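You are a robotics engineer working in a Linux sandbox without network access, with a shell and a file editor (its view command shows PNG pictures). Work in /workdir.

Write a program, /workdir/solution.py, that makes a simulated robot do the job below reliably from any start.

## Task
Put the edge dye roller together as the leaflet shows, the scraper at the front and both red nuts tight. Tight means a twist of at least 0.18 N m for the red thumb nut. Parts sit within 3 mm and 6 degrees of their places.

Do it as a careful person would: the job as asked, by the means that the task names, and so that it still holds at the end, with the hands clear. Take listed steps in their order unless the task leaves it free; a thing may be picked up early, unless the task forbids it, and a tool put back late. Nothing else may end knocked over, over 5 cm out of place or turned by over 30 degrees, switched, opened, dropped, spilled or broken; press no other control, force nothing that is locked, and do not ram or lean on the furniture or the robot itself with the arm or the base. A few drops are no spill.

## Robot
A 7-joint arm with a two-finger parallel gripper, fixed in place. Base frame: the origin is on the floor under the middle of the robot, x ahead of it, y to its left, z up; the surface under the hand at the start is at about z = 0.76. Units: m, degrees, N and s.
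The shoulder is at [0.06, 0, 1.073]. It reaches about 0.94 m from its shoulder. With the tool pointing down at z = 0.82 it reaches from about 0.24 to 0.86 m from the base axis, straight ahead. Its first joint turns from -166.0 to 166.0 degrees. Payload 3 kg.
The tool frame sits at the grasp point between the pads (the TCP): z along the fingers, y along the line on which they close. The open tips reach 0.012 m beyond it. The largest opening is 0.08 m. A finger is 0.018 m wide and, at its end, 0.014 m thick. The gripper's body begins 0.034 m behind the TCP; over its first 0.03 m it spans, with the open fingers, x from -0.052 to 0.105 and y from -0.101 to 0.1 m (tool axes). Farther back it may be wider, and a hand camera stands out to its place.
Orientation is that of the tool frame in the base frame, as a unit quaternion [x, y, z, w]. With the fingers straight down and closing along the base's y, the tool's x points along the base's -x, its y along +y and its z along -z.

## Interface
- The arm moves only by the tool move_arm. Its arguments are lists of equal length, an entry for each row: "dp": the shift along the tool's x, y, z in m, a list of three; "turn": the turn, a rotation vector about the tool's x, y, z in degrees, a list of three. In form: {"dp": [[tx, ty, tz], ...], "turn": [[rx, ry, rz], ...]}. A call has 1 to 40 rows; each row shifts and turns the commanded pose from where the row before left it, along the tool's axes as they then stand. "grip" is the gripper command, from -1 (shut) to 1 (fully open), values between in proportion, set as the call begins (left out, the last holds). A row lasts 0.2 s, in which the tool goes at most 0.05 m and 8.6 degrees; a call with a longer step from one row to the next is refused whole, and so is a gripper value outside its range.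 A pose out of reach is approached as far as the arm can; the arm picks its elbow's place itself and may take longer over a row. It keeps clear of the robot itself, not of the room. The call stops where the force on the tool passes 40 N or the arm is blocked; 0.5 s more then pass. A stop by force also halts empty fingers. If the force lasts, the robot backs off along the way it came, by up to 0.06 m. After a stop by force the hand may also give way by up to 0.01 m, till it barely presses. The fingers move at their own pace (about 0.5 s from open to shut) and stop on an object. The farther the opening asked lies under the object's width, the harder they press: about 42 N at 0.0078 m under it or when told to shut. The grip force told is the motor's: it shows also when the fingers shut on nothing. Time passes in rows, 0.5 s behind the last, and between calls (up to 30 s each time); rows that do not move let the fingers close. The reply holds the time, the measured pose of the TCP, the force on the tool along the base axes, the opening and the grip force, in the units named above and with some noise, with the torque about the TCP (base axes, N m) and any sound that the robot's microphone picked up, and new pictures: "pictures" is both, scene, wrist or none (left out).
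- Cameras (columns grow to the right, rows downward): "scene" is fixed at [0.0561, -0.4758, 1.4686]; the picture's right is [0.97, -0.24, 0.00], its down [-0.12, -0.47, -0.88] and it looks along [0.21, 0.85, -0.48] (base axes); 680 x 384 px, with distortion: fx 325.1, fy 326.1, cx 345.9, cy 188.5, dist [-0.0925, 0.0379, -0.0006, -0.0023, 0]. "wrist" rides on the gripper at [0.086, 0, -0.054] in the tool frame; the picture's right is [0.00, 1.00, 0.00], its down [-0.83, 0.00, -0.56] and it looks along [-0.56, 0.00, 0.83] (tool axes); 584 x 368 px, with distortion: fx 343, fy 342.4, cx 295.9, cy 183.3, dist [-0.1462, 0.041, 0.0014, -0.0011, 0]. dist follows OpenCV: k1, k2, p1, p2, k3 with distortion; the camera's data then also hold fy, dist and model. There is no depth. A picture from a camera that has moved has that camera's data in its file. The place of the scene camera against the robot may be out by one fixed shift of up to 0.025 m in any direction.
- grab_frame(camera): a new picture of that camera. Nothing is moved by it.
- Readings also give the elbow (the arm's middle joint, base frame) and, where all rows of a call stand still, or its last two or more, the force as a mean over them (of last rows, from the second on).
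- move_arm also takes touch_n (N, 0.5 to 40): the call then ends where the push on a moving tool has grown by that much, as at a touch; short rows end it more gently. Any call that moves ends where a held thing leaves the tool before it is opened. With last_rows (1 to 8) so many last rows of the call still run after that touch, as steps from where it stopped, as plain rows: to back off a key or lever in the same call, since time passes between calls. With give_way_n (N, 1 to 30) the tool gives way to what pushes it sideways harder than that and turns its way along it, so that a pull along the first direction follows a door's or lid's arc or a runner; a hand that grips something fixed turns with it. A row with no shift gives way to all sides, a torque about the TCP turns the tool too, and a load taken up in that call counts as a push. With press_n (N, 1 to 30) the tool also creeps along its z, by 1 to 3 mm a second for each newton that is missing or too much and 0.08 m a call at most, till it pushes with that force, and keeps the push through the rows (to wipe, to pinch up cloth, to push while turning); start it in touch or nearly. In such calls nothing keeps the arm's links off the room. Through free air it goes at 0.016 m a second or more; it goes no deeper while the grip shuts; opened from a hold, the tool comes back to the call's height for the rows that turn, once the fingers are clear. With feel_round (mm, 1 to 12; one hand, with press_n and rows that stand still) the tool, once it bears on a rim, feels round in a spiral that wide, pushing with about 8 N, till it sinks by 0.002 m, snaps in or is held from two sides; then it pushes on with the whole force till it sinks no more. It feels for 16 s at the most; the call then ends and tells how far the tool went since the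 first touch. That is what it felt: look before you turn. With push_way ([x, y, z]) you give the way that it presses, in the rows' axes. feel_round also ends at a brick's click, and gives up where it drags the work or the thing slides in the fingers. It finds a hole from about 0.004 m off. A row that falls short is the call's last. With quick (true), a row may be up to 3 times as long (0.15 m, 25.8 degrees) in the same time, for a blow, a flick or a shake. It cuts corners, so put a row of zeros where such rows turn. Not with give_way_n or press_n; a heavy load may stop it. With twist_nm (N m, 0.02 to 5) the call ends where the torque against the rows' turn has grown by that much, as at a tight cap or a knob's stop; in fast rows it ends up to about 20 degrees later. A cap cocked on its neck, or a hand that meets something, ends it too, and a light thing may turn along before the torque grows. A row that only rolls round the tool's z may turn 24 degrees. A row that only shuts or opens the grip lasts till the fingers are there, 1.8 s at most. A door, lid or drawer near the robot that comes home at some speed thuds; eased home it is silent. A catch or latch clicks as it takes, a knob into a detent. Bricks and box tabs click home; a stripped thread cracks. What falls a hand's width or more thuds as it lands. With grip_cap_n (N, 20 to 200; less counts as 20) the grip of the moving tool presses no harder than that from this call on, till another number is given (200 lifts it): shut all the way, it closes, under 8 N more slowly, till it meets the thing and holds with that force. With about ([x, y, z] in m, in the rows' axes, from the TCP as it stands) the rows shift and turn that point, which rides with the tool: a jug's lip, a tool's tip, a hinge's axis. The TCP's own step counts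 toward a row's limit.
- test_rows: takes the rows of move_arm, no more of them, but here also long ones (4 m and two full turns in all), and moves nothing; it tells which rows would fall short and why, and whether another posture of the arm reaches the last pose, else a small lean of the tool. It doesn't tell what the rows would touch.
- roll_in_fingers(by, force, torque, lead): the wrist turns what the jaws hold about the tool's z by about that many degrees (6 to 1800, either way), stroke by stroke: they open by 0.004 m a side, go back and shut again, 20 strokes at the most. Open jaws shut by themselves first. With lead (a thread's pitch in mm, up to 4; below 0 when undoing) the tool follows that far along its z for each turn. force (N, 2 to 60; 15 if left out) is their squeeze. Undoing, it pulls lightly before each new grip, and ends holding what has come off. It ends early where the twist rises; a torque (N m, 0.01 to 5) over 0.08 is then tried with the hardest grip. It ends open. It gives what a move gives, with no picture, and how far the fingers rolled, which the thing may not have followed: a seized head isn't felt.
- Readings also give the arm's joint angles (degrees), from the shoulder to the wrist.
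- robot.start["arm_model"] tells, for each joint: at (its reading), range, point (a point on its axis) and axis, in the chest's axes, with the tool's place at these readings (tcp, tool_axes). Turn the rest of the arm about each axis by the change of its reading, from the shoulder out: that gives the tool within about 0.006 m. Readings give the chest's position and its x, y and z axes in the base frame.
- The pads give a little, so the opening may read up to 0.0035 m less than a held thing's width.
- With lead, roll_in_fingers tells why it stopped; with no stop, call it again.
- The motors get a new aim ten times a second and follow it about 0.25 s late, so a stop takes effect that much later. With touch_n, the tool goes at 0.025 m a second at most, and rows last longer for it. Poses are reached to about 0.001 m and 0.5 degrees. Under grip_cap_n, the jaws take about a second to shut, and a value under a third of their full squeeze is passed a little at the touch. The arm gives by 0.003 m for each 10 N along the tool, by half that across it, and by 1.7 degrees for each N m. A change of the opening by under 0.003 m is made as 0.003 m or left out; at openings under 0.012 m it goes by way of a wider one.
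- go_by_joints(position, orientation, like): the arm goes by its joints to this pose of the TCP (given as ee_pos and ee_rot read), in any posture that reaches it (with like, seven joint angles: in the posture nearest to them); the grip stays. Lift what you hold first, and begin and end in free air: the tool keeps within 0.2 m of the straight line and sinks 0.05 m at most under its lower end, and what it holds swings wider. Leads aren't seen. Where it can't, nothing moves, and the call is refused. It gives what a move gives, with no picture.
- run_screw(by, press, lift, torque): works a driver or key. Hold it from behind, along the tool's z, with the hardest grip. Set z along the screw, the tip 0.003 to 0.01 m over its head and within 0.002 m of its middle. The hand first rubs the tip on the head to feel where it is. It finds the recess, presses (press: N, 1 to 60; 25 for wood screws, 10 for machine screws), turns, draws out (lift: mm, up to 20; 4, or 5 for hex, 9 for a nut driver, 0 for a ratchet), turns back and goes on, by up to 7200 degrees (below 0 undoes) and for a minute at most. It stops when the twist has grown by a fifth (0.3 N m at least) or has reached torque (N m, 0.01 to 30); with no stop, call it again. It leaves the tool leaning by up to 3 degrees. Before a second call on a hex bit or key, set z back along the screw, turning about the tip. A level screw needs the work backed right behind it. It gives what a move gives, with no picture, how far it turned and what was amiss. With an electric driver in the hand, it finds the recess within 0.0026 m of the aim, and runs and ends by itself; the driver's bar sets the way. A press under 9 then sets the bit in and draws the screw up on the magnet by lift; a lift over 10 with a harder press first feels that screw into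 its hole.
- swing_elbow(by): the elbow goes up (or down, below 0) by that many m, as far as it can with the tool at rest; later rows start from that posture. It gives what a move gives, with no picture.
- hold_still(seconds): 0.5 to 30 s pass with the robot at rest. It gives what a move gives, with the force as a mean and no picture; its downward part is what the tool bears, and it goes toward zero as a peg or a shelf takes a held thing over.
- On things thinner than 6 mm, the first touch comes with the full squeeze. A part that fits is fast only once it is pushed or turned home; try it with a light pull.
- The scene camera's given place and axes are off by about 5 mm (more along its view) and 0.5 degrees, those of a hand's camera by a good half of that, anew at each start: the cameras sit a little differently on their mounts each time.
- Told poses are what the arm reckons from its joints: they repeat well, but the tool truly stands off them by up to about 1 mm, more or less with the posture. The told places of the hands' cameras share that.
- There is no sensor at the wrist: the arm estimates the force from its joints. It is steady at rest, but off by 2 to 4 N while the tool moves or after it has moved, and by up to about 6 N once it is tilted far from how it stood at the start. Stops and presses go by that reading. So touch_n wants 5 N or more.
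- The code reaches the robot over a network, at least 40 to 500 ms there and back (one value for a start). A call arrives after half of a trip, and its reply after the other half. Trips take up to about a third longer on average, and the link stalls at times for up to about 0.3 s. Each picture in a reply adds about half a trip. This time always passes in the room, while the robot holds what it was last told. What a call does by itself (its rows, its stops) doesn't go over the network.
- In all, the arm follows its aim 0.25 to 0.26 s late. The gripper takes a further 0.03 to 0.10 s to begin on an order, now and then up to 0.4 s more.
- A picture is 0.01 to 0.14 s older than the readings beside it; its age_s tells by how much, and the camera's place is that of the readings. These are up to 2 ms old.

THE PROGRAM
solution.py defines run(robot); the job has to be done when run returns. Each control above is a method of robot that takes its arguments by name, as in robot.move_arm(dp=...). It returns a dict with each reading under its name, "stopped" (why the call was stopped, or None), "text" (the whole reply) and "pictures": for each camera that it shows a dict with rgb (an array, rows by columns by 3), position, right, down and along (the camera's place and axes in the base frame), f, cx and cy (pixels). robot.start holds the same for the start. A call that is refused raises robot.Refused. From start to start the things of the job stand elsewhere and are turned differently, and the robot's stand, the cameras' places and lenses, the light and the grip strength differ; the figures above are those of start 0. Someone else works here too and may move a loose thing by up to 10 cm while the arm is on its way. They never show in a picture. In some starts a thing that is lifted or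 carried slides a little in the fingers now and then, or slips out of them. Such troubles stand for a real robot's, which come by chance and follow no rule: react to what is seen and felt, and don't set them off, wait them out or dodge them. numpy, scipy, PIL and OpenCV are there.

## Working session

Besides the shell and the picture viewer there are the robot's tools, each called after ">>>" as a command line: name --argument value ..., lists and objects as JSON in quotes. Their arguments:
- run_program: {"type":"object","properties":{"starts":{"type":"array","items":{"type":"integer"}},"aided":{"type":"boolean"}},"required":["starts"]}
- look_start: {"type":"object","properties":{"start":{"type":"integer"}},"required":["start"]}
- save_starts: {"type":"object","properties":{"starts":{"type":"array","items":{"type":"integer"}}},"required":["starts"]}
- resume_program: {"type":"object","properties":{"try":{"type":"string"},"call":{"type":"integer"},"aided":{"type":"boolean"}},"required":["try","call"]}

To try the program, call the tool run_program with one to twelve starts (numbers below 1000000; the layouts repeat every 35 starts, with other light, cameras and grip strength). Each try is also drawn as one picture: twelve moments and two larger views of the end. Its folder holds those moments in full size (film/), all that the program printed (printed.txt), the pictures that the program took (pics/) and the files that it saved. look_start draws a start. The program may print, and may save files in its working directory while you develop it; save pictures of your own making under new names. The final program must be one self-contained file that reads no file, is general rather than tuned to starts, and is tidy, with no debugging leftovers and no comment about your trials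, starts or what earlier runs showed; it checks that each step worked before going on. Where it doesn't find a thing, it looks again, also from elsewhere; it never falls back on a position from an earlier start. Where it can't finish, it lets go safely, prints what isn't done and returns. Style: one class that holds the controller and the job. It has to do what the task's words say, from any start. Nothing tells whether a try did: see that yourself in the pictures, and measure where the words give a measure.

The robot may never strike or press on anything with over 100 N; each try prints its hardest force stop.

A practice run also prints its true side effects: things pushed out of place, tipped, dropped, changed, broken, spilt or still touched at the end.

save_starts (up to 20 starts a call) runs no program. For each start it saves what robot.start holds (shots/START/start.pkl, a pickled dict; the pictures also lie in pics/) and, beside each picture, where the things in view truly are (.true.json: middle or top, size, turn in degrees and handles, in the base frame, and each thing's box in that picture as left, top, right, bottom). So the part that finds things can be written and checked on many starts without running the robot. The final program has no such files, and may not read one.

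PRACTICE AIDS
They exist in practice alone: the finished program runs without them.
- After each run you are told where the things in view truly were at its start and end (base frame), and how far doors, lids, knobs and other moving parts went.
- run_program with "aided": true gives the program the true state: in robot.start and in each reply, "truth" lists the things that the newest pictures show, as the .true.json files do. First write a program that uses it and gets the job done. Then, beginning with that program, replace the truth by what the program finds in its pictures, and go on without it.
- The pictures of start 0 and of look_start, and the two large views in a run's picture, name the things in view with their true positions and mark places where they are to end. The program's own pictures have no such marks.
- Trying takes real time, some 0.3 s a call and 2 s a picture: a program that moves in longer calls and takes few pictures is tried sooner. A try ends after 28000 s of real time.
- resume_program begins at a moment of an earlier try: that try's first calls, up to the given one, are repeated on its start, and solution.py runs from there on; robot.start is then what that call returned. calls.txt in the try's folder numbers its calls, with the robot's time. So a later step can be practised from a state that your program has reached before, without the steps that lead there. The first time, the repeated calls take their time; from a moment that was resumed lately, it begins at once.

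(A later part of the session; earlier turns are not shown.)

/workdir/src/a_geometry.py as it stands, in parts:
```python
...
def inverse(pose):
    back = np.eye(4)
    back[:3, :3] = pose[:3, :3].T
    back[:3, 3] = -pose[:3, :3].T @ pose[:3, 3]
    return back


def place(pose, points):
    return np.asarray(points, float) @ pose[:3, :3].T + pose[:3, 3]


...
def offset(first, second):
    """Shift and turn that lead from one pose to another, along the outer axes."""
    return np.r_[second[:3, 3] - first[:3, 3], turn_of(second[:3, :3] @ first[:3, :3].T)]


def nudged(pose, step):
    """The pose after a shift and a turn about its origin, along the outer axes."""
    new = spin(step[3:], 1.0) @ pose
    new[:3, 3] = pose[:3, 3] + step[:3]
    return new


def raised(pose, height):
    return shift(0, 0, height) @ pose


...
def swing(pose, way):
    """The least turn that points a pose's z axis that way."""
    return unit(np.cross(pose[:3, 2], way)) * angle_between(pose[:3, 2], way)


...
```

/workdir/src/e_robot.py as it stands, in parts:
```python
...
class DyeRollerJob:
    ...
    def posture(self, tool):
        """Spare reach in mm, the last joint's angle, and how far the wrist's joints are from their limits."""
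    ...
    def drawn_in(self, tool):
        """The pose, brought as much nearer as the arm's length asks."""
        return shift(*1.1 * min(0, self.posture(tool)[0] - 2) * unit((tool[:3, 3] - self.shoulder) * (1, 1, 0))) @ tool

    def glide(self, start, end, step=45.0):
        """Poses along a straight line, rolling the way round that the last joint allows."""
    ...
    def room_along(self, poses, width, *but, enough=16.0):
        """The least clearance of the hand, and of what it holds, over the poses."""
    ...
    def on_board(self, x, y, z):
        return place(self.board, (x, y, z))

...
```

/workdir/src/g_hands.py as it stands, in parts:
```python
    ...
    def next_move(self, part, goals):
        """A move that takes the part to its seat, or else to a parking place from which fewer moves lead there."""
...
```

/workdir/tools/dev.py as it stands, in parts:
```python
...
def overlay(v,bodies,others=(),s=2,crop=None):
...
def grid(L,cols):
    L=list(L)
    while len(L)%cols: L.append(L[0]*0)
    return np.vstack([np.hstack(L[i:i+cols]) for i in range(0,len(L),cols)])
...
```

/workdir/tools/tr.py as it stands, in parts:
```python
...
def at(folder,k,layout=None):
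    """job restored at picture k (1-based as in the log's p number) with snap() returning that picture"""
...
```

```bash
cd /workdir; cat src/g_hands.py src/h_nuts.py src/z_run.py src/zz_dev.py; cat build.sh exp/drop.py
```

```text
    # ------------------------------------------------------------ planning

    def strain(self, kind, pose, tools, lift):
        """A cost for the lean of each grasp with the part at this pose; endless where the hand cannot get there."""
        lean = np.degrees(np.arccos(np.clip(-tools[:, :3, 2] @ pose[2, :3], -1, 1)))
        good, roll = lean < 56, np.zeros(len(tools))
        floor = min(place(pose, kind.form.skin)[:, 2].min(), self.board[2, 3]) + 0.3
        good[good] = place_all(pose @ tools[good], HAND_CORNERS)[..., 2].min(1) > floor
        for above, back in ((0, APPROACH), (lift, 0), (0, 0)):
            good[good] = self.reaches(raised(pose, above) @ tools[good] @ shift(0, 0, -back))
        roll[good] = self.posture(pose @ tools[good])[1]
        return np.where(good, (lean / 15) ** 2, np.inf), roll

    def best_grasp(self, part, pose, goals, further=0.0, final=False):
        """The easiest way to take the part at this pose and set it on one of the goals, each with its further cost."""
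        kind = part.kind
        lead, short = final * kind.lead, final * kind.slides_home
        costs, roll = self.strain(kind, pose, kind.tools, 50)
        for tool in self.shunned:
            costs += 12 * np.exp(-np.square(np.linalg.norm((pose @ kind.tools - tool)[:, :3, :3], axis=(1, 2)) / 0.5))
        usable = np.flatnonzero(np.isfinite(costs))
        table = []
        for goal in goals:
            more, roll_there = self.strain(kind, self.base.pose @ goal, kind.tools[usable], lead + 16)
            table.append((kind.costs + costs)[usable] + more + 0.01 * abs(roll_there - roll[usable]))
        table = np.reshape(table, (len(goals), len(usable))) + np.reshape(further, (-1, 1))
        best, least, ways_in, patience = None, np.inf, {}, 2000
        for g, k in zip(*np.unravel_index(np.argsort(table, axis=None), table.shape)):
            cost, grasp = table[g, k], kind.grasps[usable[k]]
            if cost >= least or not patience:
                break
            if k not in ways_in:
                ways_in[k] = self.way_in(part, pose, grasp)
            room, opening = ways_in[k]
            if cost + tightness(room) < least:
                patience -= 1
                put = raised(self.base.pose @ goals[g] @ grasp.tool, short)
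                cost += tightness(room) + tightness(self.room_along(
                    [put, raised(put, lead), put @ shift(0, 0, -20)], min(80, grasp.width + RELEASE), part, enough=8))
                if cost < least:
                    least = cost
                    best = Record(cost=cost, grasp=grasp, goal=goals[g], opening=opening,
                                  lead=lead, short=short, final=final)
        return best

    def way_in(self, part, pose, grasp):
        """The room that the fingers have on their way round the part at this pose, and the opening that gives most."""
        itself = Record(form=part.form, pose=np.eye(4))
        best = (0, 0)
        tools = np.array([grasp.tool @ shift(0, 0, -back) for back in (0, 15, APPROACH)])
        for slack in (18, 12, 7):
            width = min(80, max(13, grasp.width + slack))
            if (width - grasp.width) / 2 > best[0]:
                room = clearance(place_all(tools[:2], hand_skin(width)).reshape(-1, 3), [itself], 8)
                if room > max(1.5, best[0]):
                    best = max(best, (self.room_along(pose @ tools, width, part, enough=room), width))
        return best

    def parking(self, part, rests, perches=()):
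        """Poses in the base's frame in which a part can be set down in these ways on free parts of the board."""
        radius = part.form.radius
        spots = place(self.board, list(product(np.arange(-260.0, 261, 10), np.arange(radius - 130, 70 - radius, 10), [8])))
        bodies = self.others(part) + self.fixtures[:1]
        room = np.min([distance(body.form.solids, place(inverse(body.pose), spots)) for body in bodies], 0) - radius
        merit = np.minimum(room, 45) - 0.06 * np.linalg.norm(spots - self.shoulder, axis=1)
        poses = []
        for _ in range(4):
            spot = spots[merit.argmax()]
            merit[np.linalg.norm(spots - spot, axis=1) < 80] = -np.inf
            poses += [shift(*spot - 8 * Z) @ spin(Z, yaw) @ rest for rest, period in rests for yaw in range(0, period, 30)]
        poses = [pose for pose in poses if clearance(place(pose, part.form.skin), self.fixtures[:1]) > 8]
        poses += [self.board @ pose for pose in perches]
        return [inverse(self.base.pose) @ pose for pose in poses if clearance(place(pose, part.form.skin), bodies[:-1]) > 8]

    def next_move(self, part, goals):
        """A move that takes the part to its seat, or else to a parking place from which fewer moves lead there."""
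        best, further, twins = None, 0.0, part.kind.twins
        untried = self.parking(part, part.kind.rests, part.kind.perches)
        for moves in (1, 2, 3):
            plan = self.best_grasp(part, part.pose, goals, further, moves == 1)
            best = plan if plan and (best is None or plan.cost < best.cost) else best
            if moves == 3 or best and best.cost < 45 * moves:
                break
            onward = [self.best_grasp(part, self.base.pose @ pose, goals, further, moves == 1) for pose in untried]
            goals = [pose @ twin for pose, plan in zip(untried, onward) if plan for twin in twins]
            further = np.repeat([plan.cost for plan in onward if plan], len(twins))
            untried = [pose for pose, plan in zip(untried, onward) if not plan]
        return best

    # ------------------------------------------------------------ taking and putting

    def take(self, part, plan):
        """Grip the part as planned and lift it clear."""
        grasp, name = plan.grasp, part.kind.name
        self.shunned.append(part.pose @ grasp.tool)
        self.set_fingers(plan.opening)
        self.travel(part.pose @ grasp.tool @ shift(0, 0, -APPROACH))
        view = self.snap()
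        share, pose = best_fit(part.form, [(part.pose, 0)], (2, 2, 0.7, 0.7, 0.7, 2), [view], self.others(part))
        log("refit", name, share, quality(part.kind, pose, [view], self.others(part)), offset(part.pose, pose))
        if share < LIKELY and quality(part.kind, pose, [view], self.others(part)) < CHANCE:
            raise Mishap(f"the {name} is not where it was")
        part.pose, part.origin, target = pose, pose, pose @ grasp.tool
        self.settle(target @ shift(0, 0, -APPROACH), 0.8)
        thin = place(pose, part.form.skin)[:, 2].max() - place(target, TIP_CORNERS)[:, 2].min() < 5
        touched = self.go(target @ shift(0, 0, -8), 4, touch_n=8) or self.go(raised(target, -3 * thin), 2, touch_n=7)
        if np.linalg.norm(offset(self.tool, target)[:3]) > 4.5:
            raise Mishap(f"the fingers met something at the {name}")
        self.settle(raised(self.tool, 0.4) if touched or thin else target, 0.5, 3)
        self.set_fingers(0)
        log("gripped", self.width, self.reply["grip_force"], self.force, offset(target, self.tool))
        if not self.grips(grasp):
            raise Mishap(f"the {name} was not gripped")
        self.held, part.in_hand, part.grasp = part, inverse(self.tool) @ part.pose, grasp
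        lifts = [raised(self.tool, height) for height in (30, 45, 60, 75)]
        self.go(next((tool for tool in lifts if self.room_along([tool], self.width) > 3), lifts[0]), 6)

    def sight(self, plan):
        """Measure the held part and the base in one picture: the tool's pose that sets the part on its goal.

        In free air the part may have slid down or tipped in the fingers; among the others, only been pushed up."""
        part, view = self.held, self.snap()
        middle = place(part.in_hand, part.form.middle)
        gravity = -Z @ view.tool[:3, :3] * (1, 0, 1)
        if (view.tool @ part.in_hand - self.base.pose @ plan.goal)[2, 3] > plan.lead + 1:
            moves, sigmas, reaches = product((0, 6, 12), (0, -5, 5), (0, -10, 10)), (3, 1.5, 3, 1, 4, 1), (8, 5, 3, 2, 2)
        else:
            moves, sigmas, reaches = product((0, -4, -8), [0], [0]), (0.4, 0.4, 1, 0.5, 1, 0.5), (4, 3, 2, 2)
        starts = [(view.tool @ shift(*slide * gravity + ahead * X) @ spin_about(middle, Y, tip) @ part.in_hand,
                   0.06 * any((slide, ahead, tip)) + 0.002 * abs(tip)) for slide, ahead, tip in moves]
        share, part.pose = best_fit(part.form, starts, sigmas, [view], self.others(part), view.tool, reaches)
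        log("sight", part.kind.name, share, offset(part.in_hand, inverse(view.tool) @ part.pose))
        if share < 0.3:
            raise Mishap(f"the {part.kind.name} does not lie in the fingers as it should")
        part.in_hand = inverse(view.tool) @ part.pose
        if plan.final and not self.track_base(view):
            raise Mishap("the base is not where it was")
        log("  off", offset(self.base.pose @ plan.goal, part.pose))
        return self.base.pose @ plan.goal @ inverse(part.pose) @ self.tool

    def put(self, plan):
        """Bring the held part over its goal, line it up by sight and lower it till it sits."""
        part, lead = self.held, plan.lead
        self.travel(raised(self.base.pose @ plan.goal @ inverse(part.in_hand), lead + 22))
        for _ in range(3):
            target = self.sight(plan)
            if not self.reaches(target, 0.5, 2) or self.room_along([raised(target, lead + 8)], self.width) < 0:
                break
            self.go(raised(target, lead + 16), 4)
            self.settle(raised(target, lead + 15), 0.6)
            for height in (lead + 9, lead + 3, *np.arange(lead - 14, 10, -24), -1.5):
                target = self.sight(plan)
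                if self.go(raised(target, height), 2, touch_n=7):
                    break
            for may_feel in (plan.final, plan.final, False):
                log("  lowered", offset(target, self.tool), self.force)
                if (self.tool - target)[2, 3] < 2 + plan.short:
                    return
                if may_feel:
                    self.follow([self.tool] * 2, press_n=7, feel_round=3, push_way=(-Z @ self.tool[:3, :3]).tolist())
                    target = self.sight(plan)
            self.go(raised(self.tool, lead + 20 - (self.tool - target)[2, 3]), 6)
        raise Mishap(f"the {part.kind.name} does not go into its place")

    def release(self, plan):
        part, self.held = self.held, None
        part.pose = self.base.pose @ plan.goal
        self.set_fingers(max(13, part.grasp.width + RELEASE))
        self.go(self.tool @ shift(0, 0, -APPROACH), 8)

    def put_aside(self):
        """Set the held part down, in the grip that it has, on a free part of the board or where it came from."""
        part, options = self.held, []
        goals = [goal @ twin for goal in self.parking(part, part.kind.rests) for twin in part.kind.twins]
        for goal in goals + [inverse(self.base.pose) @ part.origin]:
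            tool = self.base.pose @ goal @ inverse(part.in_hand)
            cost = self.strain(part.kind, self.base.pose @ goal, inverse(part.in_hand)[None], 30)[0][0]
            if np.isfinite(cost) and self.room_along([raised(tool, 10)], self.width + RELEASE) > 1:
                options.append((cost + 0.01 * abs(self.posture(tool)[1] - self.posture(self.tool)[1]), goal, tool))
        if not options:
            raise Mishap(f"no place to set the {part.kind.name} down")
        _, goal, tool = min(options, key=lambda option: option[0])
        self.travel(raised(tool, 30))
        self.go(raised(tool, -8), 2, touch_n=7)
        self.release(Record(goal=goal))

    def sits(self, part, goal, views):
        """Whether the pictures show the part at its goal, and nowhere near by much better."""
        pose, others = self.base.pose @ goal, self.others(part)
        there, fitted = best_fit(part.form, [(pose, 0)], (0.5, 0.5, 0.3, 0.7, 0.7, 0.7), views, others, reaches=(4, 2, 2))
        starts = [(raised(pose, height), 0) for height in (0, 4, 8)]
        near, part.pose = best_fit(part.form, starts, (2, 2, 3, 4, 4, 3), views, others)
        log("sits", part.kind.name, there, near, offset(pose, fitted), offset(pose, part.pose))
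        return there > max(0.35, 0.8 * near) and is_close(part.form, pose, fitted)

    # ------------------------------------------------------------ tightening

    def nut_stroke(self, nut):
        """Where a long tightening stroke begins, with as little lean as will reach, and how many degrees it spans."""
        axis = self.base.pose @ shift(*nut.seat[:2, 3])
        for lean in (0, 4, -4, 8, -8, 14, -14, 22, -22, 30, -30):
            holds = [spin(Z, -angle) @ shift(0, 0, 95 + abs(lean) / 8) @ spin(Y, 180 + lean) for angle in range(0, 360, 6)]
            good = 2 * [self.reaches(axis @ hold, free=15) and self.reaches(raised(axis @ hold, 25))
                        and self.room_along([axis @ hold], NUT_OPENING, nut) > 1.5 for hold in holds]
            for count in (31, 25, 20, 15, 10):
                starts = [hold for k, hold in enumerate(holds) if all(good[k:k + count])]
                if starts:
                    log("stroke", lean, count)
                    return min(starts, key=lambda hold: abs(self.posture(axis @ hold)[1] + 3 * count + 45)), 6 * (count - 1)
        raise Mishap("a nut is out of reach")

    def measure_nut(self, nut):
        """Look at a nut on its stud: the stud's axis, and the nut's height above the floor."""
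        view = self.snap()
        self.track_base(view)
        starts = [(raised(nut.pose, step), 0) for step in (0, -2, 2)]
        share, pose = best_fit(NUT, starts, (0.7, 0.7, 2, 0.3, 0.3, 0.3), [view], self.others(nut), reaches=(6, 4, 2))
        x, y, z = (inverse(self.base.pose) @ pose)[:3, 3]
        log("  nut", share, np.array([x, y, z - PLATE_TOP, pose[2, 3]]))
        if share < 0.3:
            raise Mishap("a nut is not on its stud")
        nut.seat = shift(*nut.seat[:2, 3], z)
        return self.base.pose @ shift(x, y), pose[2, 3]

    def turn_nut(self, axis, hold, span, twist):
        """One stroke in a fresh grip, up to a twist; tell how far it went."""
        self.settle(axis @ hold, 0.4, 3)
        self.set_fingers(0, grip_cap_n=NUT_GRIP)
        if abs(self.width - 27) > 4:
            raise Mishap("a nut was not gripped")
        start = self.tool
        self.follow([axis @ shift(0, 0, -PITCH * angle / 360) @ spin(Z, -angle) @ hold
                     for angle in np.linspace(0, span, span // 8 + 2)[1:]], twist_nm=twist)
        turned = (20 - offset(start, self.tool)[5]) % 360 - 20
        log("stroke", turned, self.width, self.reply["grip_force"], self.force, self.reply["torque"][2])
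        self.set_fingers(NUT_OPENING, grip_cap_n=200)
        self.go(axis @ hold)
        return turned

    def tighten(self, nut):
        """Turn a nut down till the fingers slip on it and it withstands the test twist.

        The grip is capped so that the fingers slip at about twice the twist asked for."""
        hold, span = self.nut_stroke(nut)
        self.set_fingers(NUT_OPENING)
        self.travel(raised(self.base.pose @ shift(*nut.seat[:2, 3]) @ hold, 25))
        if self.go(self.measure_nut(nut)[0] @ hold, 4, touch_n=8):
            raise Mishap("the fingers met something at a nut")
        turned, heights = 0, []
        for _ in range(4500 // span):
            axis, height = self.measure_nut(nut)
            earlier = [then for angle, then in heights if angle < turned - 280]
            heights.append((turned, height))
            if earlier and earlier[-1] - height < 0.3 and nut.seat[2, 3] < PLATE_TOP + 2:
                if self.turn_nut(axis, hold, 54, TWIST) < 45:
                    self.go(raised(self.tool, 25), 8)
                    return
            turned += max(self.turn_nut(axis, hold, span, 3 * TWIST), span / 2)
        raise Mishap("a nut does not come tight")

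    # ------------------------------------------------------------ the job

    def choose(self, kind, goals):
        """The loose part of this kind that is nearest to its seat or easiest to take."""
        self.survey(kind)
        loose = [part for part in self.parts if part.kind is kind and part.seat is None]
        if not loose:
            raise Mishap(f"the {kind.name} was not found")
        plans = [len(loose) > 1 and self.best_grasp(part, part.pose, goals, final=True) for part in loose]
        ranks = [(np.linalg.norm((part.pose - self.base.pose @ goals[0])[:2, 3]) > 25, plan.cost if plan else np.inf)
                 for part, plan in zip(loose, plans)]
        return loose[ranks.index(min(ranks))]

    def make_room(self, part, goals):
        """A neighbour that keeps the fingers from a part, and the plan that takes it out of the way."""
        points, everything = place(part.pose, part.form.skin), self.parts
        near = [other for other in self.others(part)[1:] if other.seat is None and clearance(points, [other], 90) < 90]
        near.sort(key=lambda other: clearance(points, [other], 90))
        for count, other in enumerate(near, 1):
            self.parts = [body for body in everything if all(body is not gone for gone in near[:count])]
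            helps, self.parts = self.next_move(part, goals), everything
            if helps and self.inspect(other):
                away = [goal @ twin for goal in self.parking(other, other.kind.rests[:1]) for twin in other.kind.twins
                        if clearance(points, [Record(form=other.form, pose=self.base.pose @ goal)], 60) >= 60]
                plan = self.best_grasp(other, other.pose, away)
                if plan:
                    return other, plan
        return None

    def topple(self, part):
        """The plan that tips a part over, when it lies in a way from which the hand cannot right it."""
        turn = shift(*-part.pose[:3, 3]) @ part.pose
        tipped = [resting(part.form, turn @ spin(axis, 72 * side)) for axis in (X, Y) for side in SIDES]
        plan = self.best_grasp(part, part.pose, self.parking(part, tipped))
        if plan is None:
            raise Mishap(f"no way to grip the {part.kind.name}")
        return plan

    def back_off(self):
        """Set down what is still held, open the fingers and draw them back."""
        if self.held and self.grips(self.held.grasp):
            try:
                self.go(raised(self.tool, 20), 6)
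                self.put_aside()
                return
            except Mishap as mishap:
                log("ASIDE FAILED", mishap)
                if self.grips(self.held.grasp):
                    self.go(raised(self.tool, self.board[2, 3] - self.tool[2, 3]), 4, touch_n=7)
        if self.held:
            self.held.pose, self.held = self.tool @ self.held.in_hand, None
        self.set_fingers(max(self.width + RELEASE, 20), grip_cap_n=200)
        self.go(self.tool @ shift(0, 0, -25), 8)

    def seat_of(self, part, goals):
        """The goal at which a part stands, if any; a nut may have gone some way down its thread."""
        for goal in goals:
            height = (inverse(self.base.pose) @ part.pose - goal)[2, 3]
            goal = raised(goal, np.clip(height, -THREAD * (part.kind is THUMB_NUT), 0))
            if is_close(part.form, self.base.pose @ goal, part.pose):
                return goal
        return None

    def move(self, part, plan):
        """Take a part and set it down as planned; on its seat, make sure that it sits."""
        log("plan" if plan.final else "PARK", part.kind.name, plan.cost, plan.opening, offset(np.eye(4), plan.grasp.tool), offset(np.eye(4), plan.goal))
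        self.take(part, plan)
        self.put(plan)
        self.release(plan)
        if plan.final:
            view = self.snap()
            if not (self.track_base(view) and self.sits(part, plan.goal, [view])):
                raise Mishap(f"the {part.kind.name} does not sit")
            part.seat = plan.goal

    def install(self, kind, seat):
        """Bring one part of this kind to its seat, and tighten it if it is a nut."""
        goals, self.shunned = [seat @ twin for twin in kind.twins], []
        for _ in range(10):
            part = self.choose(kind, goals)
            try:
                if not self.inspect(part):
                    raise Mishap(f"the {kind.name} is not where it was")
                part.seat = self.seat_of(part, goals)
                if part.seat is None:
                    plan = self.next_move(part, goals)
                    if plan is None:
                        log("NO GRASP", kind.name)
                        part, plan = self.make_room(part, goals) or (part, self.topple(part))
                    self.move(part, plan)
                if part.seat is not None:
                    if kind is THUMB_NUT:
                        self.tighten(part)
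                    return
            except (Mishap, self.robot.Refused) as mishap:
                log("MISHAP", mishap)
                self.back_off()
                self.recover(part)
        raise Mishap(f"the {kind.name} does not get into its place")

    def recover(self, part):
        """Find the base and a part again after a mishap with it."""
        self.parts, part.seat = self.others(part)[1:], None
        self.check_base()
        if self.inspect(part):
            self.parts.append(part)
        else:
            self.seek(part)

    def misfits(self):
        """Look the finished work over from three sides: the names of the parts that do not sit."""
        views = [self.look_at(place(self.base.pose, 45 * Z), 250, self.board[:3, :3] @ toward)
                 for toward in ((0.6, 0.4, -1), (0, 0.9, -1), (-0.6, 0.4, -1))]
        self.track_base(views[1])
        return [part.kind.name for part in self.parts if not self.sits(part, part.seat, views)]

    def run(self):
        steps = [(kind, seat) for kind in KINDS for seat in kind.seats]
        try:
            self.find_base()
            self.survey(*KINDS)
            while steps:
                self.install(*steps[0])
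                steps.pop(0)
            self.tighten(next(part for part in self.parts if part.kind is THUMB_NUT and part.seat[0, 3] < 0))
            misfits = self.misfits()
            print(f"Assembled, but not seen in place: {', '.join(misfits)}." if misfits else "The dye roller is assembled.")
        except (Mishap, self.robot.Refused) as mishap:
            left = ", ".join(kind.name for kind, _ in steps) or "the last check"
            print(f"Stopped, because {mishap}. Not done: {left}.")
            self.back_off()
            self.go(raised(self.tool, 40))


def run(robot):
    DyeRollerJob(robot).run()


import pickle
TRACE = []
CALLS = [0]


def log(*a):
    np.set_printoptions(suppress=True, precision=2, linewidth=200)
    words = [f"[c{CALLS[0]} p{len(TRACE)}]", *[round(float(x), 2) if isinstance(x, (float, np.floating)) else x for x in a]]
    with open("log.txt", "a") as f:
        print(*words, file=f)
    if str(a[0]).isupper():
        print(*words)


def state_of(job):
    return dict(mount=job.mount, cam=job.camera_on_tool, base=job.base and job.base.pose, board=job.board, tool=job.tool, width=job.width,
                calls=CALLS[0], truth=job.reply.get("truth"), parts=[dict({k: v for k, v in vars(p).items() if k not in ("kind", "form")},
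                                            kind=[k.name for k in KINDS].index(p.kind.name), held=p is job.held) for p in job.parts])


_snap, _read = DyeRollerJob.snap, DyeRollerJob.read


def snap(self):
    view = _snap(self)
    TRACE.append(state_of(self))
    pickle.dump(TRACE, open("trace.pkl", "wb"))
    return view


def read(self, reply):
    CALLS[0] += reply is not self.robot.start
    return _read(self, reply)


DyeRollerJob.snap, DyeRollerJob.read = snap, read


def restore(robot, folder, index=-1, layout=0):
    """Dev only: the job as it stood at one picture of an earlier try."""
    now = robot.start
    start = pickle.load(open(f"/workdir/shots/{layout}/start.pkl", "rb"))
    job = DyeRollerJob(Record(start=start))
    job.robot = robot
    state = pickle.load(open(f"/workdir/runs/{folder}/trace.pkl", "rb"))[index]
    job.mount, job.camera_on_tool, job.camera_samples = state["mount"], state["cam"], 30
    job.base = Record(form=BASE, pose=state["base"])
    job.set_board(state.get("board", state["base"]))
    for entry in state["parts"]:
        kind = KINDS[entry["kind"]]
        part = Record(**dict(entry, kind=kind, form=kind.form))
        job.parts.append(part)
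        if entry["held"]:
            job.held = part
    job.tool, job.width = state["tool"], state["width"]
    if now is not None:
        job.read(now)
    CALLS[0] = state["calls"]
    return job
cat /workdir/src/*.py $1 > /workdir/solution.py


# dev only: let go of parts on their first carry, to practise the recovery; no tightening
import os, random
_name = os.path.basename(os.getcwd())
_rng = random.Random(_name)
DROP = Record(rows=None, todo=[k.name for k in KINDS for _ in k.seats if _rng.random() < {"scraper": .8, "roller": .8, "thumb nut": .7, "fence plate": .7}.get(k.name, .4)])
_follow = DyeRollerJob.follow


def follow(self, poses, **options):
    if self.held and DROP.rows is None and self.held.kind.name in DROP.todo:
        DROP.todo.remove(self.held.kind.name)
        DROP.rows = _rng.randint(4, 26)
    if self.held and DROP.rows is not None:
        if DROP.rows < len(poses) or "pictures" in options:
            k, DROP.rows = min(DROP.rows, len(poses) - 1), None
            if k:
                _follow(self, poses[:k], **options)
            log("DROP", self.held.kind.name, place(inverse(self.board) @ self.tool @ self.held.in_hand, self.held.form.middle))
            part, self.held = self.held, None
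            _follow(self, poses[k:k + 3], grip=min(1.0, (self.width + 9) / 40 - 1))
            _follow(self, [self.tool], grip=-1.0)
            self.held = part
            return _follow(self, [self.tool])
        DROP.rows -= len(poses)
    return _follow(self, poses, **options)


DyeRollerJob.follow = follow
DyeRollerJob.tighten = lambda self, nut: None
```

```bash
cd /workdir; cat tools/tr.py tools/t16.py tools/t10.py tools/t11.py tools/dev.py; grep -E "DROP|MISHAP|PARK|NO GRASP|plan |^\[c[0-9]+ p[0-9]+\]    \[" runs/025_start9/log.txt | cut -c1-260 | head -50
```

```text
from dev import *
def at(folder,k,layout=None):
    """job restored at picture k (1-based as in the log's p number) with snap() returning that picture"""
    layout=int(folder.split('start')[1])%35
    job=restore(Record(start=None),folder,k-1,layout)
    fs=sorted(glob.glob(f'/workdir/runs/{folder}/pics/*_wrist.png'),key=lambda f:int(os.path.basename(f).split('_')[0]))
    n=len(pickle.load(open(f'/workdir/runs/{folder}/trace.pkl','rb')))
    f=fs[len(fs)-n+k-1]
    view=make_view(loadpic(f)); view.name=f
    view.pose=view.told@job.mount; view.tool=view.told@inverse(job.camera_on_tool); view.hand=[fingers_at(view.tool,job.width)]
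    view.wood=wood_colour(view,job.board)
    job.snap=lambda: view
    return job,view
from tr import *
# t16.py folder scale cols k... : whole pictures with the state recorded at the next picture
f=sys.argv[1]; L=[]
n=len(pickle.load(open(f'/workdir/runs/{f}/trace.pkl','rb')))
for k in map(int,sys.argv[4:]):
    job,v=at(f,k)
    nxt=restore(Record(start=None),f,min(k,n-1),int(f.split('start')[1])%35)
    if nxt.held: nxt.held.pose=v.tool@nxt.held.in_hand
    im=overlay(v,nxt.parts+[nxt.base],s=float(sys.argv[2])); cv2.putText(im,str(k),(10,30),0,1,(0,255,255),2); L.append(im)
cv2.imwrite('/workdir/view/a.png',grid(L,int(sys.argv[3])))
from tr import *
import time,dev
dev.log=lambda *a:None
def chain(job,part,seat):
    goals=[seat@t for t in part.kind.twins]
    for _ in range(5):
        t=time.time(); plan=job.next_move(part,goals)
        if plan is None: print('  none',round(time.time()-t)); plan=job.topple(part); plan.final=1
        a=part.pose@plan.grasp.tool; b=job.base.pose@plan.goal@plan.grasp.tool
        print('  ',plan.final,'w',plan.grasp.width,'c%.0f'%plan.cost,'lean %d/%d'%(angle_between(a[:3,2],-Z),angle_between(b[:3,2],-Z)),offset(np.eye(4),plan.goal),round(time.time()-t),flush=True)
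        part.pose=job.base.pose@plan.goal
        if plan.final: return
if __name__=='__main__':
    job=at('023_start8',115)[0]; nut=job.parts[-1]; chain(job,nut,THUMB_NUT.seats[1])
    nut.pose=job.board@shift(150,20,0)@THUMB_NUT.rests[2][0]; chain(job,nut,THUMB_NUT.seats[1])
    job,v=at('023_start3',60)
    part=[p for p in job.parts if p.kind.name.startswith('bear') and p.seat is None][0]; chain(job,part,part.kind.seats[1])
    job,v=at('023_start5',27); job.travel=lambda *a:print('ok'); job.look_at(place(job.parts[2].pose,BLOCK.middle),190)
    job,v=at('023_start5',19); p=job.parts[1]; print(p.kind.name)
    for yaw in (0,50,100):
        p.pose=job.board@shift(-150,-60,0)@spin(Z,yaw)@p.kind.rests[1][0]; chain(job,p,p.kind.seats[0])
from t10 import *
def per(job,part,tools,w):
    names=['hold','room','base']+[p.kind.name[:4] for p in job.parts if p is not part]
    return {n:round(float(min(clearance(place(t,hand_skin(w)),[b]) for t in tools)),1) for n,b in zip(names,job.obstacles(part)) if min(clearance(place(t,hand_skin(w)),[b]) for t in tools)<4}
def why(job,part,pose,goals,lead):
    kind=part.kind
    c,_=job.strain(kind,pose,kind.tools,50); u=np.flatnonzero(np.isfinite(c))
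    tab=np.array([job.strain(kind,job.base.pose@g,kind.tools[u],lead+16)[0]+c[u]+kind.costs[u] for g in goals])
    idx=np.argwhere(np.isfinite(tab)); print(' usable',len(u),'pairs',len(idx),offset(job.board,pose))
    idx=sorted(idx,key=lambda i:tab[tuple(i)])
    for g,k in idx[:2]:
        gr=kind.grasps[u[k]]; put=job.base.pose@goals[g]@gr.tool
        print('    c%.0f w%d'%(tab[g,k],gr.width),gr.tool[:3,3],'lean %d/%d'%(angle_between((pose@gr.tool)[:3,2],-Z),angle_between(put[:3,2],-Z)),job.way_in(part,pose,gr),per(job,part,[pose@gr.tool],gr.width+12),per(job,part,[put],gr.width+8),clearance(place(gr.tool,hand_skin(gr.width+18)),[Record(form=part.form,pose=np.eye(4))]))
if __name__=='__main__':
    job,v=at('023_start3',60)
    part=[p for p in job.parts if p.kind.name.startswith('bear') and p.seat is None][0]
    P=job.parking(part,part.kind.rests[1:])
    G=[part.kind.seats[1]@t for t in part.kind.twins]
    for p in P[::3]: why(job,part,job.base.pose@p,G,62)
import sys,json,glob,pickle,os
sys.path.insert(0,'/workdir')
src=''.join(open(f).read() for f in sorted(glob.glob('/workdir/src/*.py')))
exec(compile(src,'all','exec'))
np.set_printoptions(suppress=True,precision=2,linewidth=200)
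def loadpic(f):
    d=json.load(open(f[:-4]+'.json')); d['rgb']=cv2.imread(f)[:,:,::-1].copy(); return d
CAM0=shift(86,0,-55); CAM0[:3,:3]=np.c_[[0,1,0],[-.8267,0,-.5626],[-.5626,0,.8267]]
def loadview(f,width=80):
    v=make_view(loadpic(f)); v.name=f
    if 'wrist' in f: v.hand=[fingers_at(v.told@inverse(CAM0),width)]
    return v
def overlay(v,bodies,others=(),s=2,crop=None):
    im=cv2.resize(v.rgb[:,:,::-1],None,fx=s,fy=s,interpolation=cv2.INTER_CUBIC); im=(255*(np.clip(im,0,255)/255)**.8).astype(np.uint8).copy()
    for b in bodies:
        m=match_edges(v,b,[o for o in [*bodies,*others] if o is not b],2); e,t,_,w=edge_errors(m,.8)
        for p,tt in zip(project(v,w),t):
            cv2.circle(im,tuple(int(x) for x in np.round(((p+.5)*s-.5)*8)),6,(0,255,0) if tt>.4 else (0,0,255),-1,cv2.LINE_AA,3)
    if crop is not None:
        c=project(v,crop[0]); im=cv2.getRectSubPix(im,crop[1],tuple(float(x) for x in c*s))
    return im[::-1,::-1].copy()
def grid(L,cols):
    L=list(L)
    while len(L)%cols: L.append(L[0]*0)
    return np.vstack([np.hstack(L[i:i+cols]) for i in range(0,len(L),cols)])
FORMS={'dye tank':('tank',TANK,15),'orange scraper':('scraper',SCRAPER,19),'bearing block':('block',BLOCK,22),'brass roller':('roller',ROLLER,0),'fence plate':('plate',PLATE,8),'red thumb nut':('nut',NUT,12.5)}
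def truth(s):
    th={}
    for c in ('scene','wrist'):
        for t in json.load(open(f'/workdir/shots/{s%35}/pics/000_{c}.true.json'))['things']: th[(t['name'],tuple(t['centre']))]=t
    T=list(th.values()); sc=[t for t in T if t['name']=='orange scraper'][0]
    base=shift(*(np.array(sc['centre'])*1000-[0,0,19]))@spin(Z,sc['yaw'])@shift(260,90,0)
    B=[Record(name=FORMS[t['name']][0],form=FORMS[t['name']][1],tilt=t['tilt'],pose=shift(*np.array(t['centre'])*1000)@spin(Z,t['yaw'])@shift(0,0,-FORMS[t['name']][2])) for t in T if t['name'] in FORMS]
    return base,B
[c18 p9]    [('dye t', [-140, 36, 0, 0, 1, -168], 0.68), ('scrap', [-260, -88, 0, 0, 1, -1], 0.61), ('beari', [-276, -50, 1, 0, 0, 67], 0.69), ('beari', [-172, -118, 0, 0, 0, 1], 0.68), ('rolle', [170, -86, 24, 0, 0, 0], 0.59), ('fence', [162, 47, -1, 0, 0, -1
[c18 p9]    [('dye t', [-140, 36, 0, 0, 1, -168], 0.68), ('scrap', [-260, -88, 0, 0, 1, -1], 0.61), ('beari', [-276, -50, 1, 0, 0, 67], 0.69), ('beari', [-172, -118, 0, 0, 0, 1], 0.68), ('rolle', [170, -86, 24, 0, 0, 0], 0.59), ('fence', [162, 47, -1, 0, 0, -1
[c22 p11] plan dye tank 13.3 74 [   0.     -2.49   29.74 -120.95 -120.95  -12.71] [ 0.  0. 20.  0.  0.  0.]
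[c33 p12] DROP dye tank [-46.46  11.84 124.77]
[c36 p12] MISHAP the dye tank slipped out of the fingers
[c54 p20]    [('scrap', [-260, -88, 0, 0, 1, -1], 0.61), ('beari', [-276, -50, 1, 0, 0, 67], 0.69), ('beari', [-172, -118, 0, 0, 0, 1], 0.68), ('rolle', [170, -86, 24, 0, 0, 0], 0.59), ('fence', [162, 47, -1, 0, 0, -163], 0.73), ('thumb', [271, -86, -2, 1, 0, 
[c54 p20]    [('scrap', [-260, -88, 0, 0, 1, -1], 0.61), ('beari', [-276, -50, 1, 0, 0, 67], 0.69), ('beari', [-172, -118, 0, 0, 0, 1], 0.68), ('rolle', [170, -86, 24, 0, 0, 0], 0.59), ('fence', [162, 47, -1, 0, 0, -163], 0.73), ('thumb', [271, -86, -2, 1, 0, 
[c58 p22] plan dye tank 18.83 68 [   0.     -1.25   29.93 -124.19 -124.19   -6.51] [ 0.  0. 20.  0.  0.  0.]
[c85 p30] plan scraper 13.58 66 [  0.     0.63  35.97 124.19 124.19  -6.51] [  0.  -24.4  24.3   0.    0.    0. ]
[c97 p31] DROP scraper [-74.4  -41.09  93.12]
[c100 p31] MISHAP the scraper slipped out of the fingers
[c114 p37]    [('beari', [-276, -50, 1, 0, 0, 67], 0.69), ('beari', [-172, -118, 0, 0, 0, 1], 0.68), ('rolle', [170, -86, 24, 0, 0, 0], 0.59), ('fence', [162, 47, -1, 0, 0, -163], 0.73), ('thumb', [271, -86, -2, 1, 0, 0], 0.72), ('thumb', [276, 14, -2, 0, 0, 0
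[c114 p37]    [('beari', [-276, -50, 1, 0, 0, 67], 0.69), ('beari', [-172, -118, 0, 0, 0, 1], 0.68), ('rolle', [170, -86, 24, 0, 0, 0], 0.59), ('fence', [162, 47, -1, 0, 0, -163], 0.73), ('thumb', [271, -86, -2, 1, 0, 0], 0.72), ('thumb', [276, 14, -2, 0, 0, 0
[c118 p39] NO GRASP scraper
[c118 p39] PARK scraper 50.0 55 [  0.   -12.72  16.3  -60.36  60.36  74.54] [-115.54 -115.22   20.38 -114.77   24.04   -8.41]
[c147 p46] NO GRASP scraper
[c147 p46] PARK scraper 41.84 66 [  0.   -11.    30.   -69.28  69.28  69.28] [-122.09 -113.97    1.72  -86.25   30.9   -30.  ]
[c175 p53] NO GRASP scraper
[c175 p53] PARK scraper 44.1 55 [  0.   -11.93   9.25 -73.68 -73.68 -66.34] [-158.93  -26.16    1.63  -88.1    20.68  -21.79]
[c201 p60] NO GRASP scraper
[c205 p62] PARK bearing block 6.8 32 [   0.      0.     32.    127.28 -127.28    0.  ] [219.73 -21.67  -0.14   0.     0.    14.55]
[c216 p63] DROP bearing block [ 21.13 -33.75  98.64]
[c219 p63] MISHAP the bearing block slipped out of the fingers
[c233 p69]    [('beari', [-172, -118, 0, 0, 0, 1], 0.68), ('rolle', [170, -86, 24, 0, 0, 0], 0.59), ('fence', [162, 47, -1, 0, 0, -163], 0.73), ('thumb', [271, -86, -2, 1, 0, 0], 0.72), ('thumb', [276, 14, -2, 0, 0, 0], 0.71), ('scrap', [-158, -27, 1, -88, 21,
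[c233 p69]    [('beari', [-172, -118, 0, 0, 0, 1], 0.68), ('rolle', [170, -86, 24, 0, 0, 0], 0.59), ('fence', [162, 47, -1, 0, 0, -163], 0.73), ('thumb', [271, -86, -2, 1, 0, 0], 0.72), ('thumb', [276, 14, -2, 0, 0, 0], 0.71), ('scrap', [-158, -27, 1, -88, 21,
[c237 p71] PARK scraper 103.32 55 [  0.   -11.93  17.75 -64.84 -64.84 -72.01] [-276.51  -99.57   13.14  -80.96   46.64  -46.64]
[c261 p78] plan scraper 56.99 66 [  0.   -11.76   2.82 -28.19 -28.19 -86.76] [  0.  -24.4  62.3 180.    0.    0. ]
[c268 p79] MISHAP no clear way for the hand
[c283 p84] plan scraper 67.9 66 [  0.   -11.76   2.82 -28.19 -28.19 -86.76] [  0.  -24.4  62.3 180.    0.    0. ]
[c292 p85] MISHAP no clear way for the hand
[c307 p90] PARK scraper 72.41 66 [  0.    -2.98  19.31 -73.68  73.68  66.34] [-243.63  -99.64   13.38  -80.9   -46.81   46.81]
[c336 p97] plan scraper 55.9 66 [   0.    -11.76   35.18 -106.65  106.65   34.65] [  0.  -24.4  24.3   0.    0.  180. ]
[c344 p98] MISHAP no clear way for the hand
```

```bash
cd /workdir/tools; export OMP_NUM_THREADS=1 OPENBLAS_NUM_THREADS=1; cat > t17.py <<'E'
from t10 import *
def virtual_take(job,part,plan):
    job.tool=raised(part.pose@plan.grasp.tool,30); job.width=plan.grasp.width-1
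    job.held=part; part.in_hand=inverse(plan.grasp.tool); part.grasp=plan.grasp
    return raised(job.base.pose@plan.goal@plan.grasp.tool,plan.lead+22)
def explain(job,target):
    self=job
    room = self.room_along([target], self.width)
    needed = self.room_along([self.tool], self.width, enough=room) - 2
    free = min(9, self.posture(self.tool)[2], self.posture(target)[2]) - 2
    print('room',room,'needed',needed,'free',free,np.array(self.posture(self.tool)),np.array(self.posture(target)))
    for detour, height in product(range(3), (60, 110, 170, 200)):
        level = self.board[2, 3] + height
        up, over = (self.drawn_in(raised(pose, max(0, level - pose[2, 3]))) for pose in (self.tool, target))
        turning = [nudged(pose, np.r_[(detour - 1) * (self.on_board(0, -90, height) - pose[:3, 3]), swing(pose, -Z)]) for pose in (up, over) if detour]
        poses = [self.tool]
        for stop in (up, *turning, over, target):
            if np.linalg.norm(offset(poses[-1], stop)) > 0.05 or stop is target:
                poses += self.glide(poses[-1], stop, 20.0 if self.held else 35.0)
        p=self.posture(np.array(poses[1:]))
        print(detour,height,len(poses),'spare',p[0].min().round(),'free',p[2].min().round(),p[2].argmin(),'room',round(self.room_along(poses,self.width),1))
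if __name__=='__main__':
    job,v=at('025_start9',78)
    part=[p for p in job.parts if p.kind.name=='scraper'][0]
    goals=[part.kind.seats[0]@t for t in part.kind.twins]
    plan=job.next_move(part,goals); print(plan.cost,plan.final)
    target=virtual_take(job,part,plan); explain(job,target)
E
python t17.py; grep -n -E "DROP|MISHAP|PARK|NO GRASP|plan |inspect" ../runs/025_start23/log.txt | tail -8 | cut -c1-200; tail -3 ../runs/025_start23/printed.txt
```

```text
56.89077489390118 True
room -6.258629005035322 needed -8.258629005035322 free 7 [220.87 -34.37  52.77] [  27.34 -189.04   19.96]
0 60 18 spare 27.0 free 20.0 15 room -6.3
0 110 20 spare 27.0 free 20.0 17 room -6.3
0 170 26 spare 23.0 free 19.0 20 room -6.3
0 200 29 spare 18.0 free 19.0 22 room -6.3
1 60 30 spare 27.0 free 17.0 22 room -6.6
1 110 32 spare 27.0 free 17.0 24 room -6.3
1 170 38 spare 23.0 free 17.0 27 room -6.3
1 200 41 spare 18.0 free 17.0 29 room -6.3
2 60 30 spare 27.0 free 16.0 22 room -6.7
2 110 32 spare 27.0 free 16.0 24 room -6.3
2 170 38 spare 23.0 free 16.0 27 room -6.3
2 200 41 spare 18.0 free 16.0 29 room -6.3
149:[c268 p87] plan fence plate 13.85 72 [ 14.   0.  15.   0. 180.   0.] [ 0.  0. 64.  0.  0.  0.]
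152:[c279 p88] DROP fence plate [ 39.29   9.8  109.82]
153:[c282 p88] MISHAP the fence plate slipped out of the fingers
155:[c290 p91] inspect fence plate 0.09 [  -1.59   -0.9    -3.82  -14.48    9.9  -173.89]
157:[c300 p96] inspect fence plate 0.05 [-0.16  1.88 -3.43 -1.28  8.64  1.19]
158:[c304 p98] inspect fence plate 0.02 [ 0.67 -5.84  1.77  0.44 -3.23 -3.03]
159:[c308 p100] inspect fence plate 0.01 [ 0.68 -2.7   4.42  5.92 -0.38  4.  ]
160:[c312 p102] inspect fence plate 0.02 [ -2.59   0.81  -0.51 121.01 117.66 -55.56]
[c279 p88] DROP fence plate [ 39.29   9.8  109.82]
[c282 p88] MISHAP the fence plate slipped out of the fingers
Stopped, because no place to look from. Not done: fence plate, thumb nut, thumb nut.
```

```bash
cd /workdir/tools; export OMP_NUM_THREADS=1 OPENBLAS_NUM_THREADS=1; cat > t18.py <<'E'
from tr import *
L=[]
for f,ks in (('025_start6',(88,89,90)),('025_start23',(92,93,94))):
    for k in ks:
        job,v=at(f,k)
        L.append(overlay(v,[],s=3,crop=(place(job.base.pose,(30,0,30)),(620,560))))
cv2.imwrite('/workdir/view/a.png',grid(L,3))
E
python t18.py
```

```text
(no output)
```

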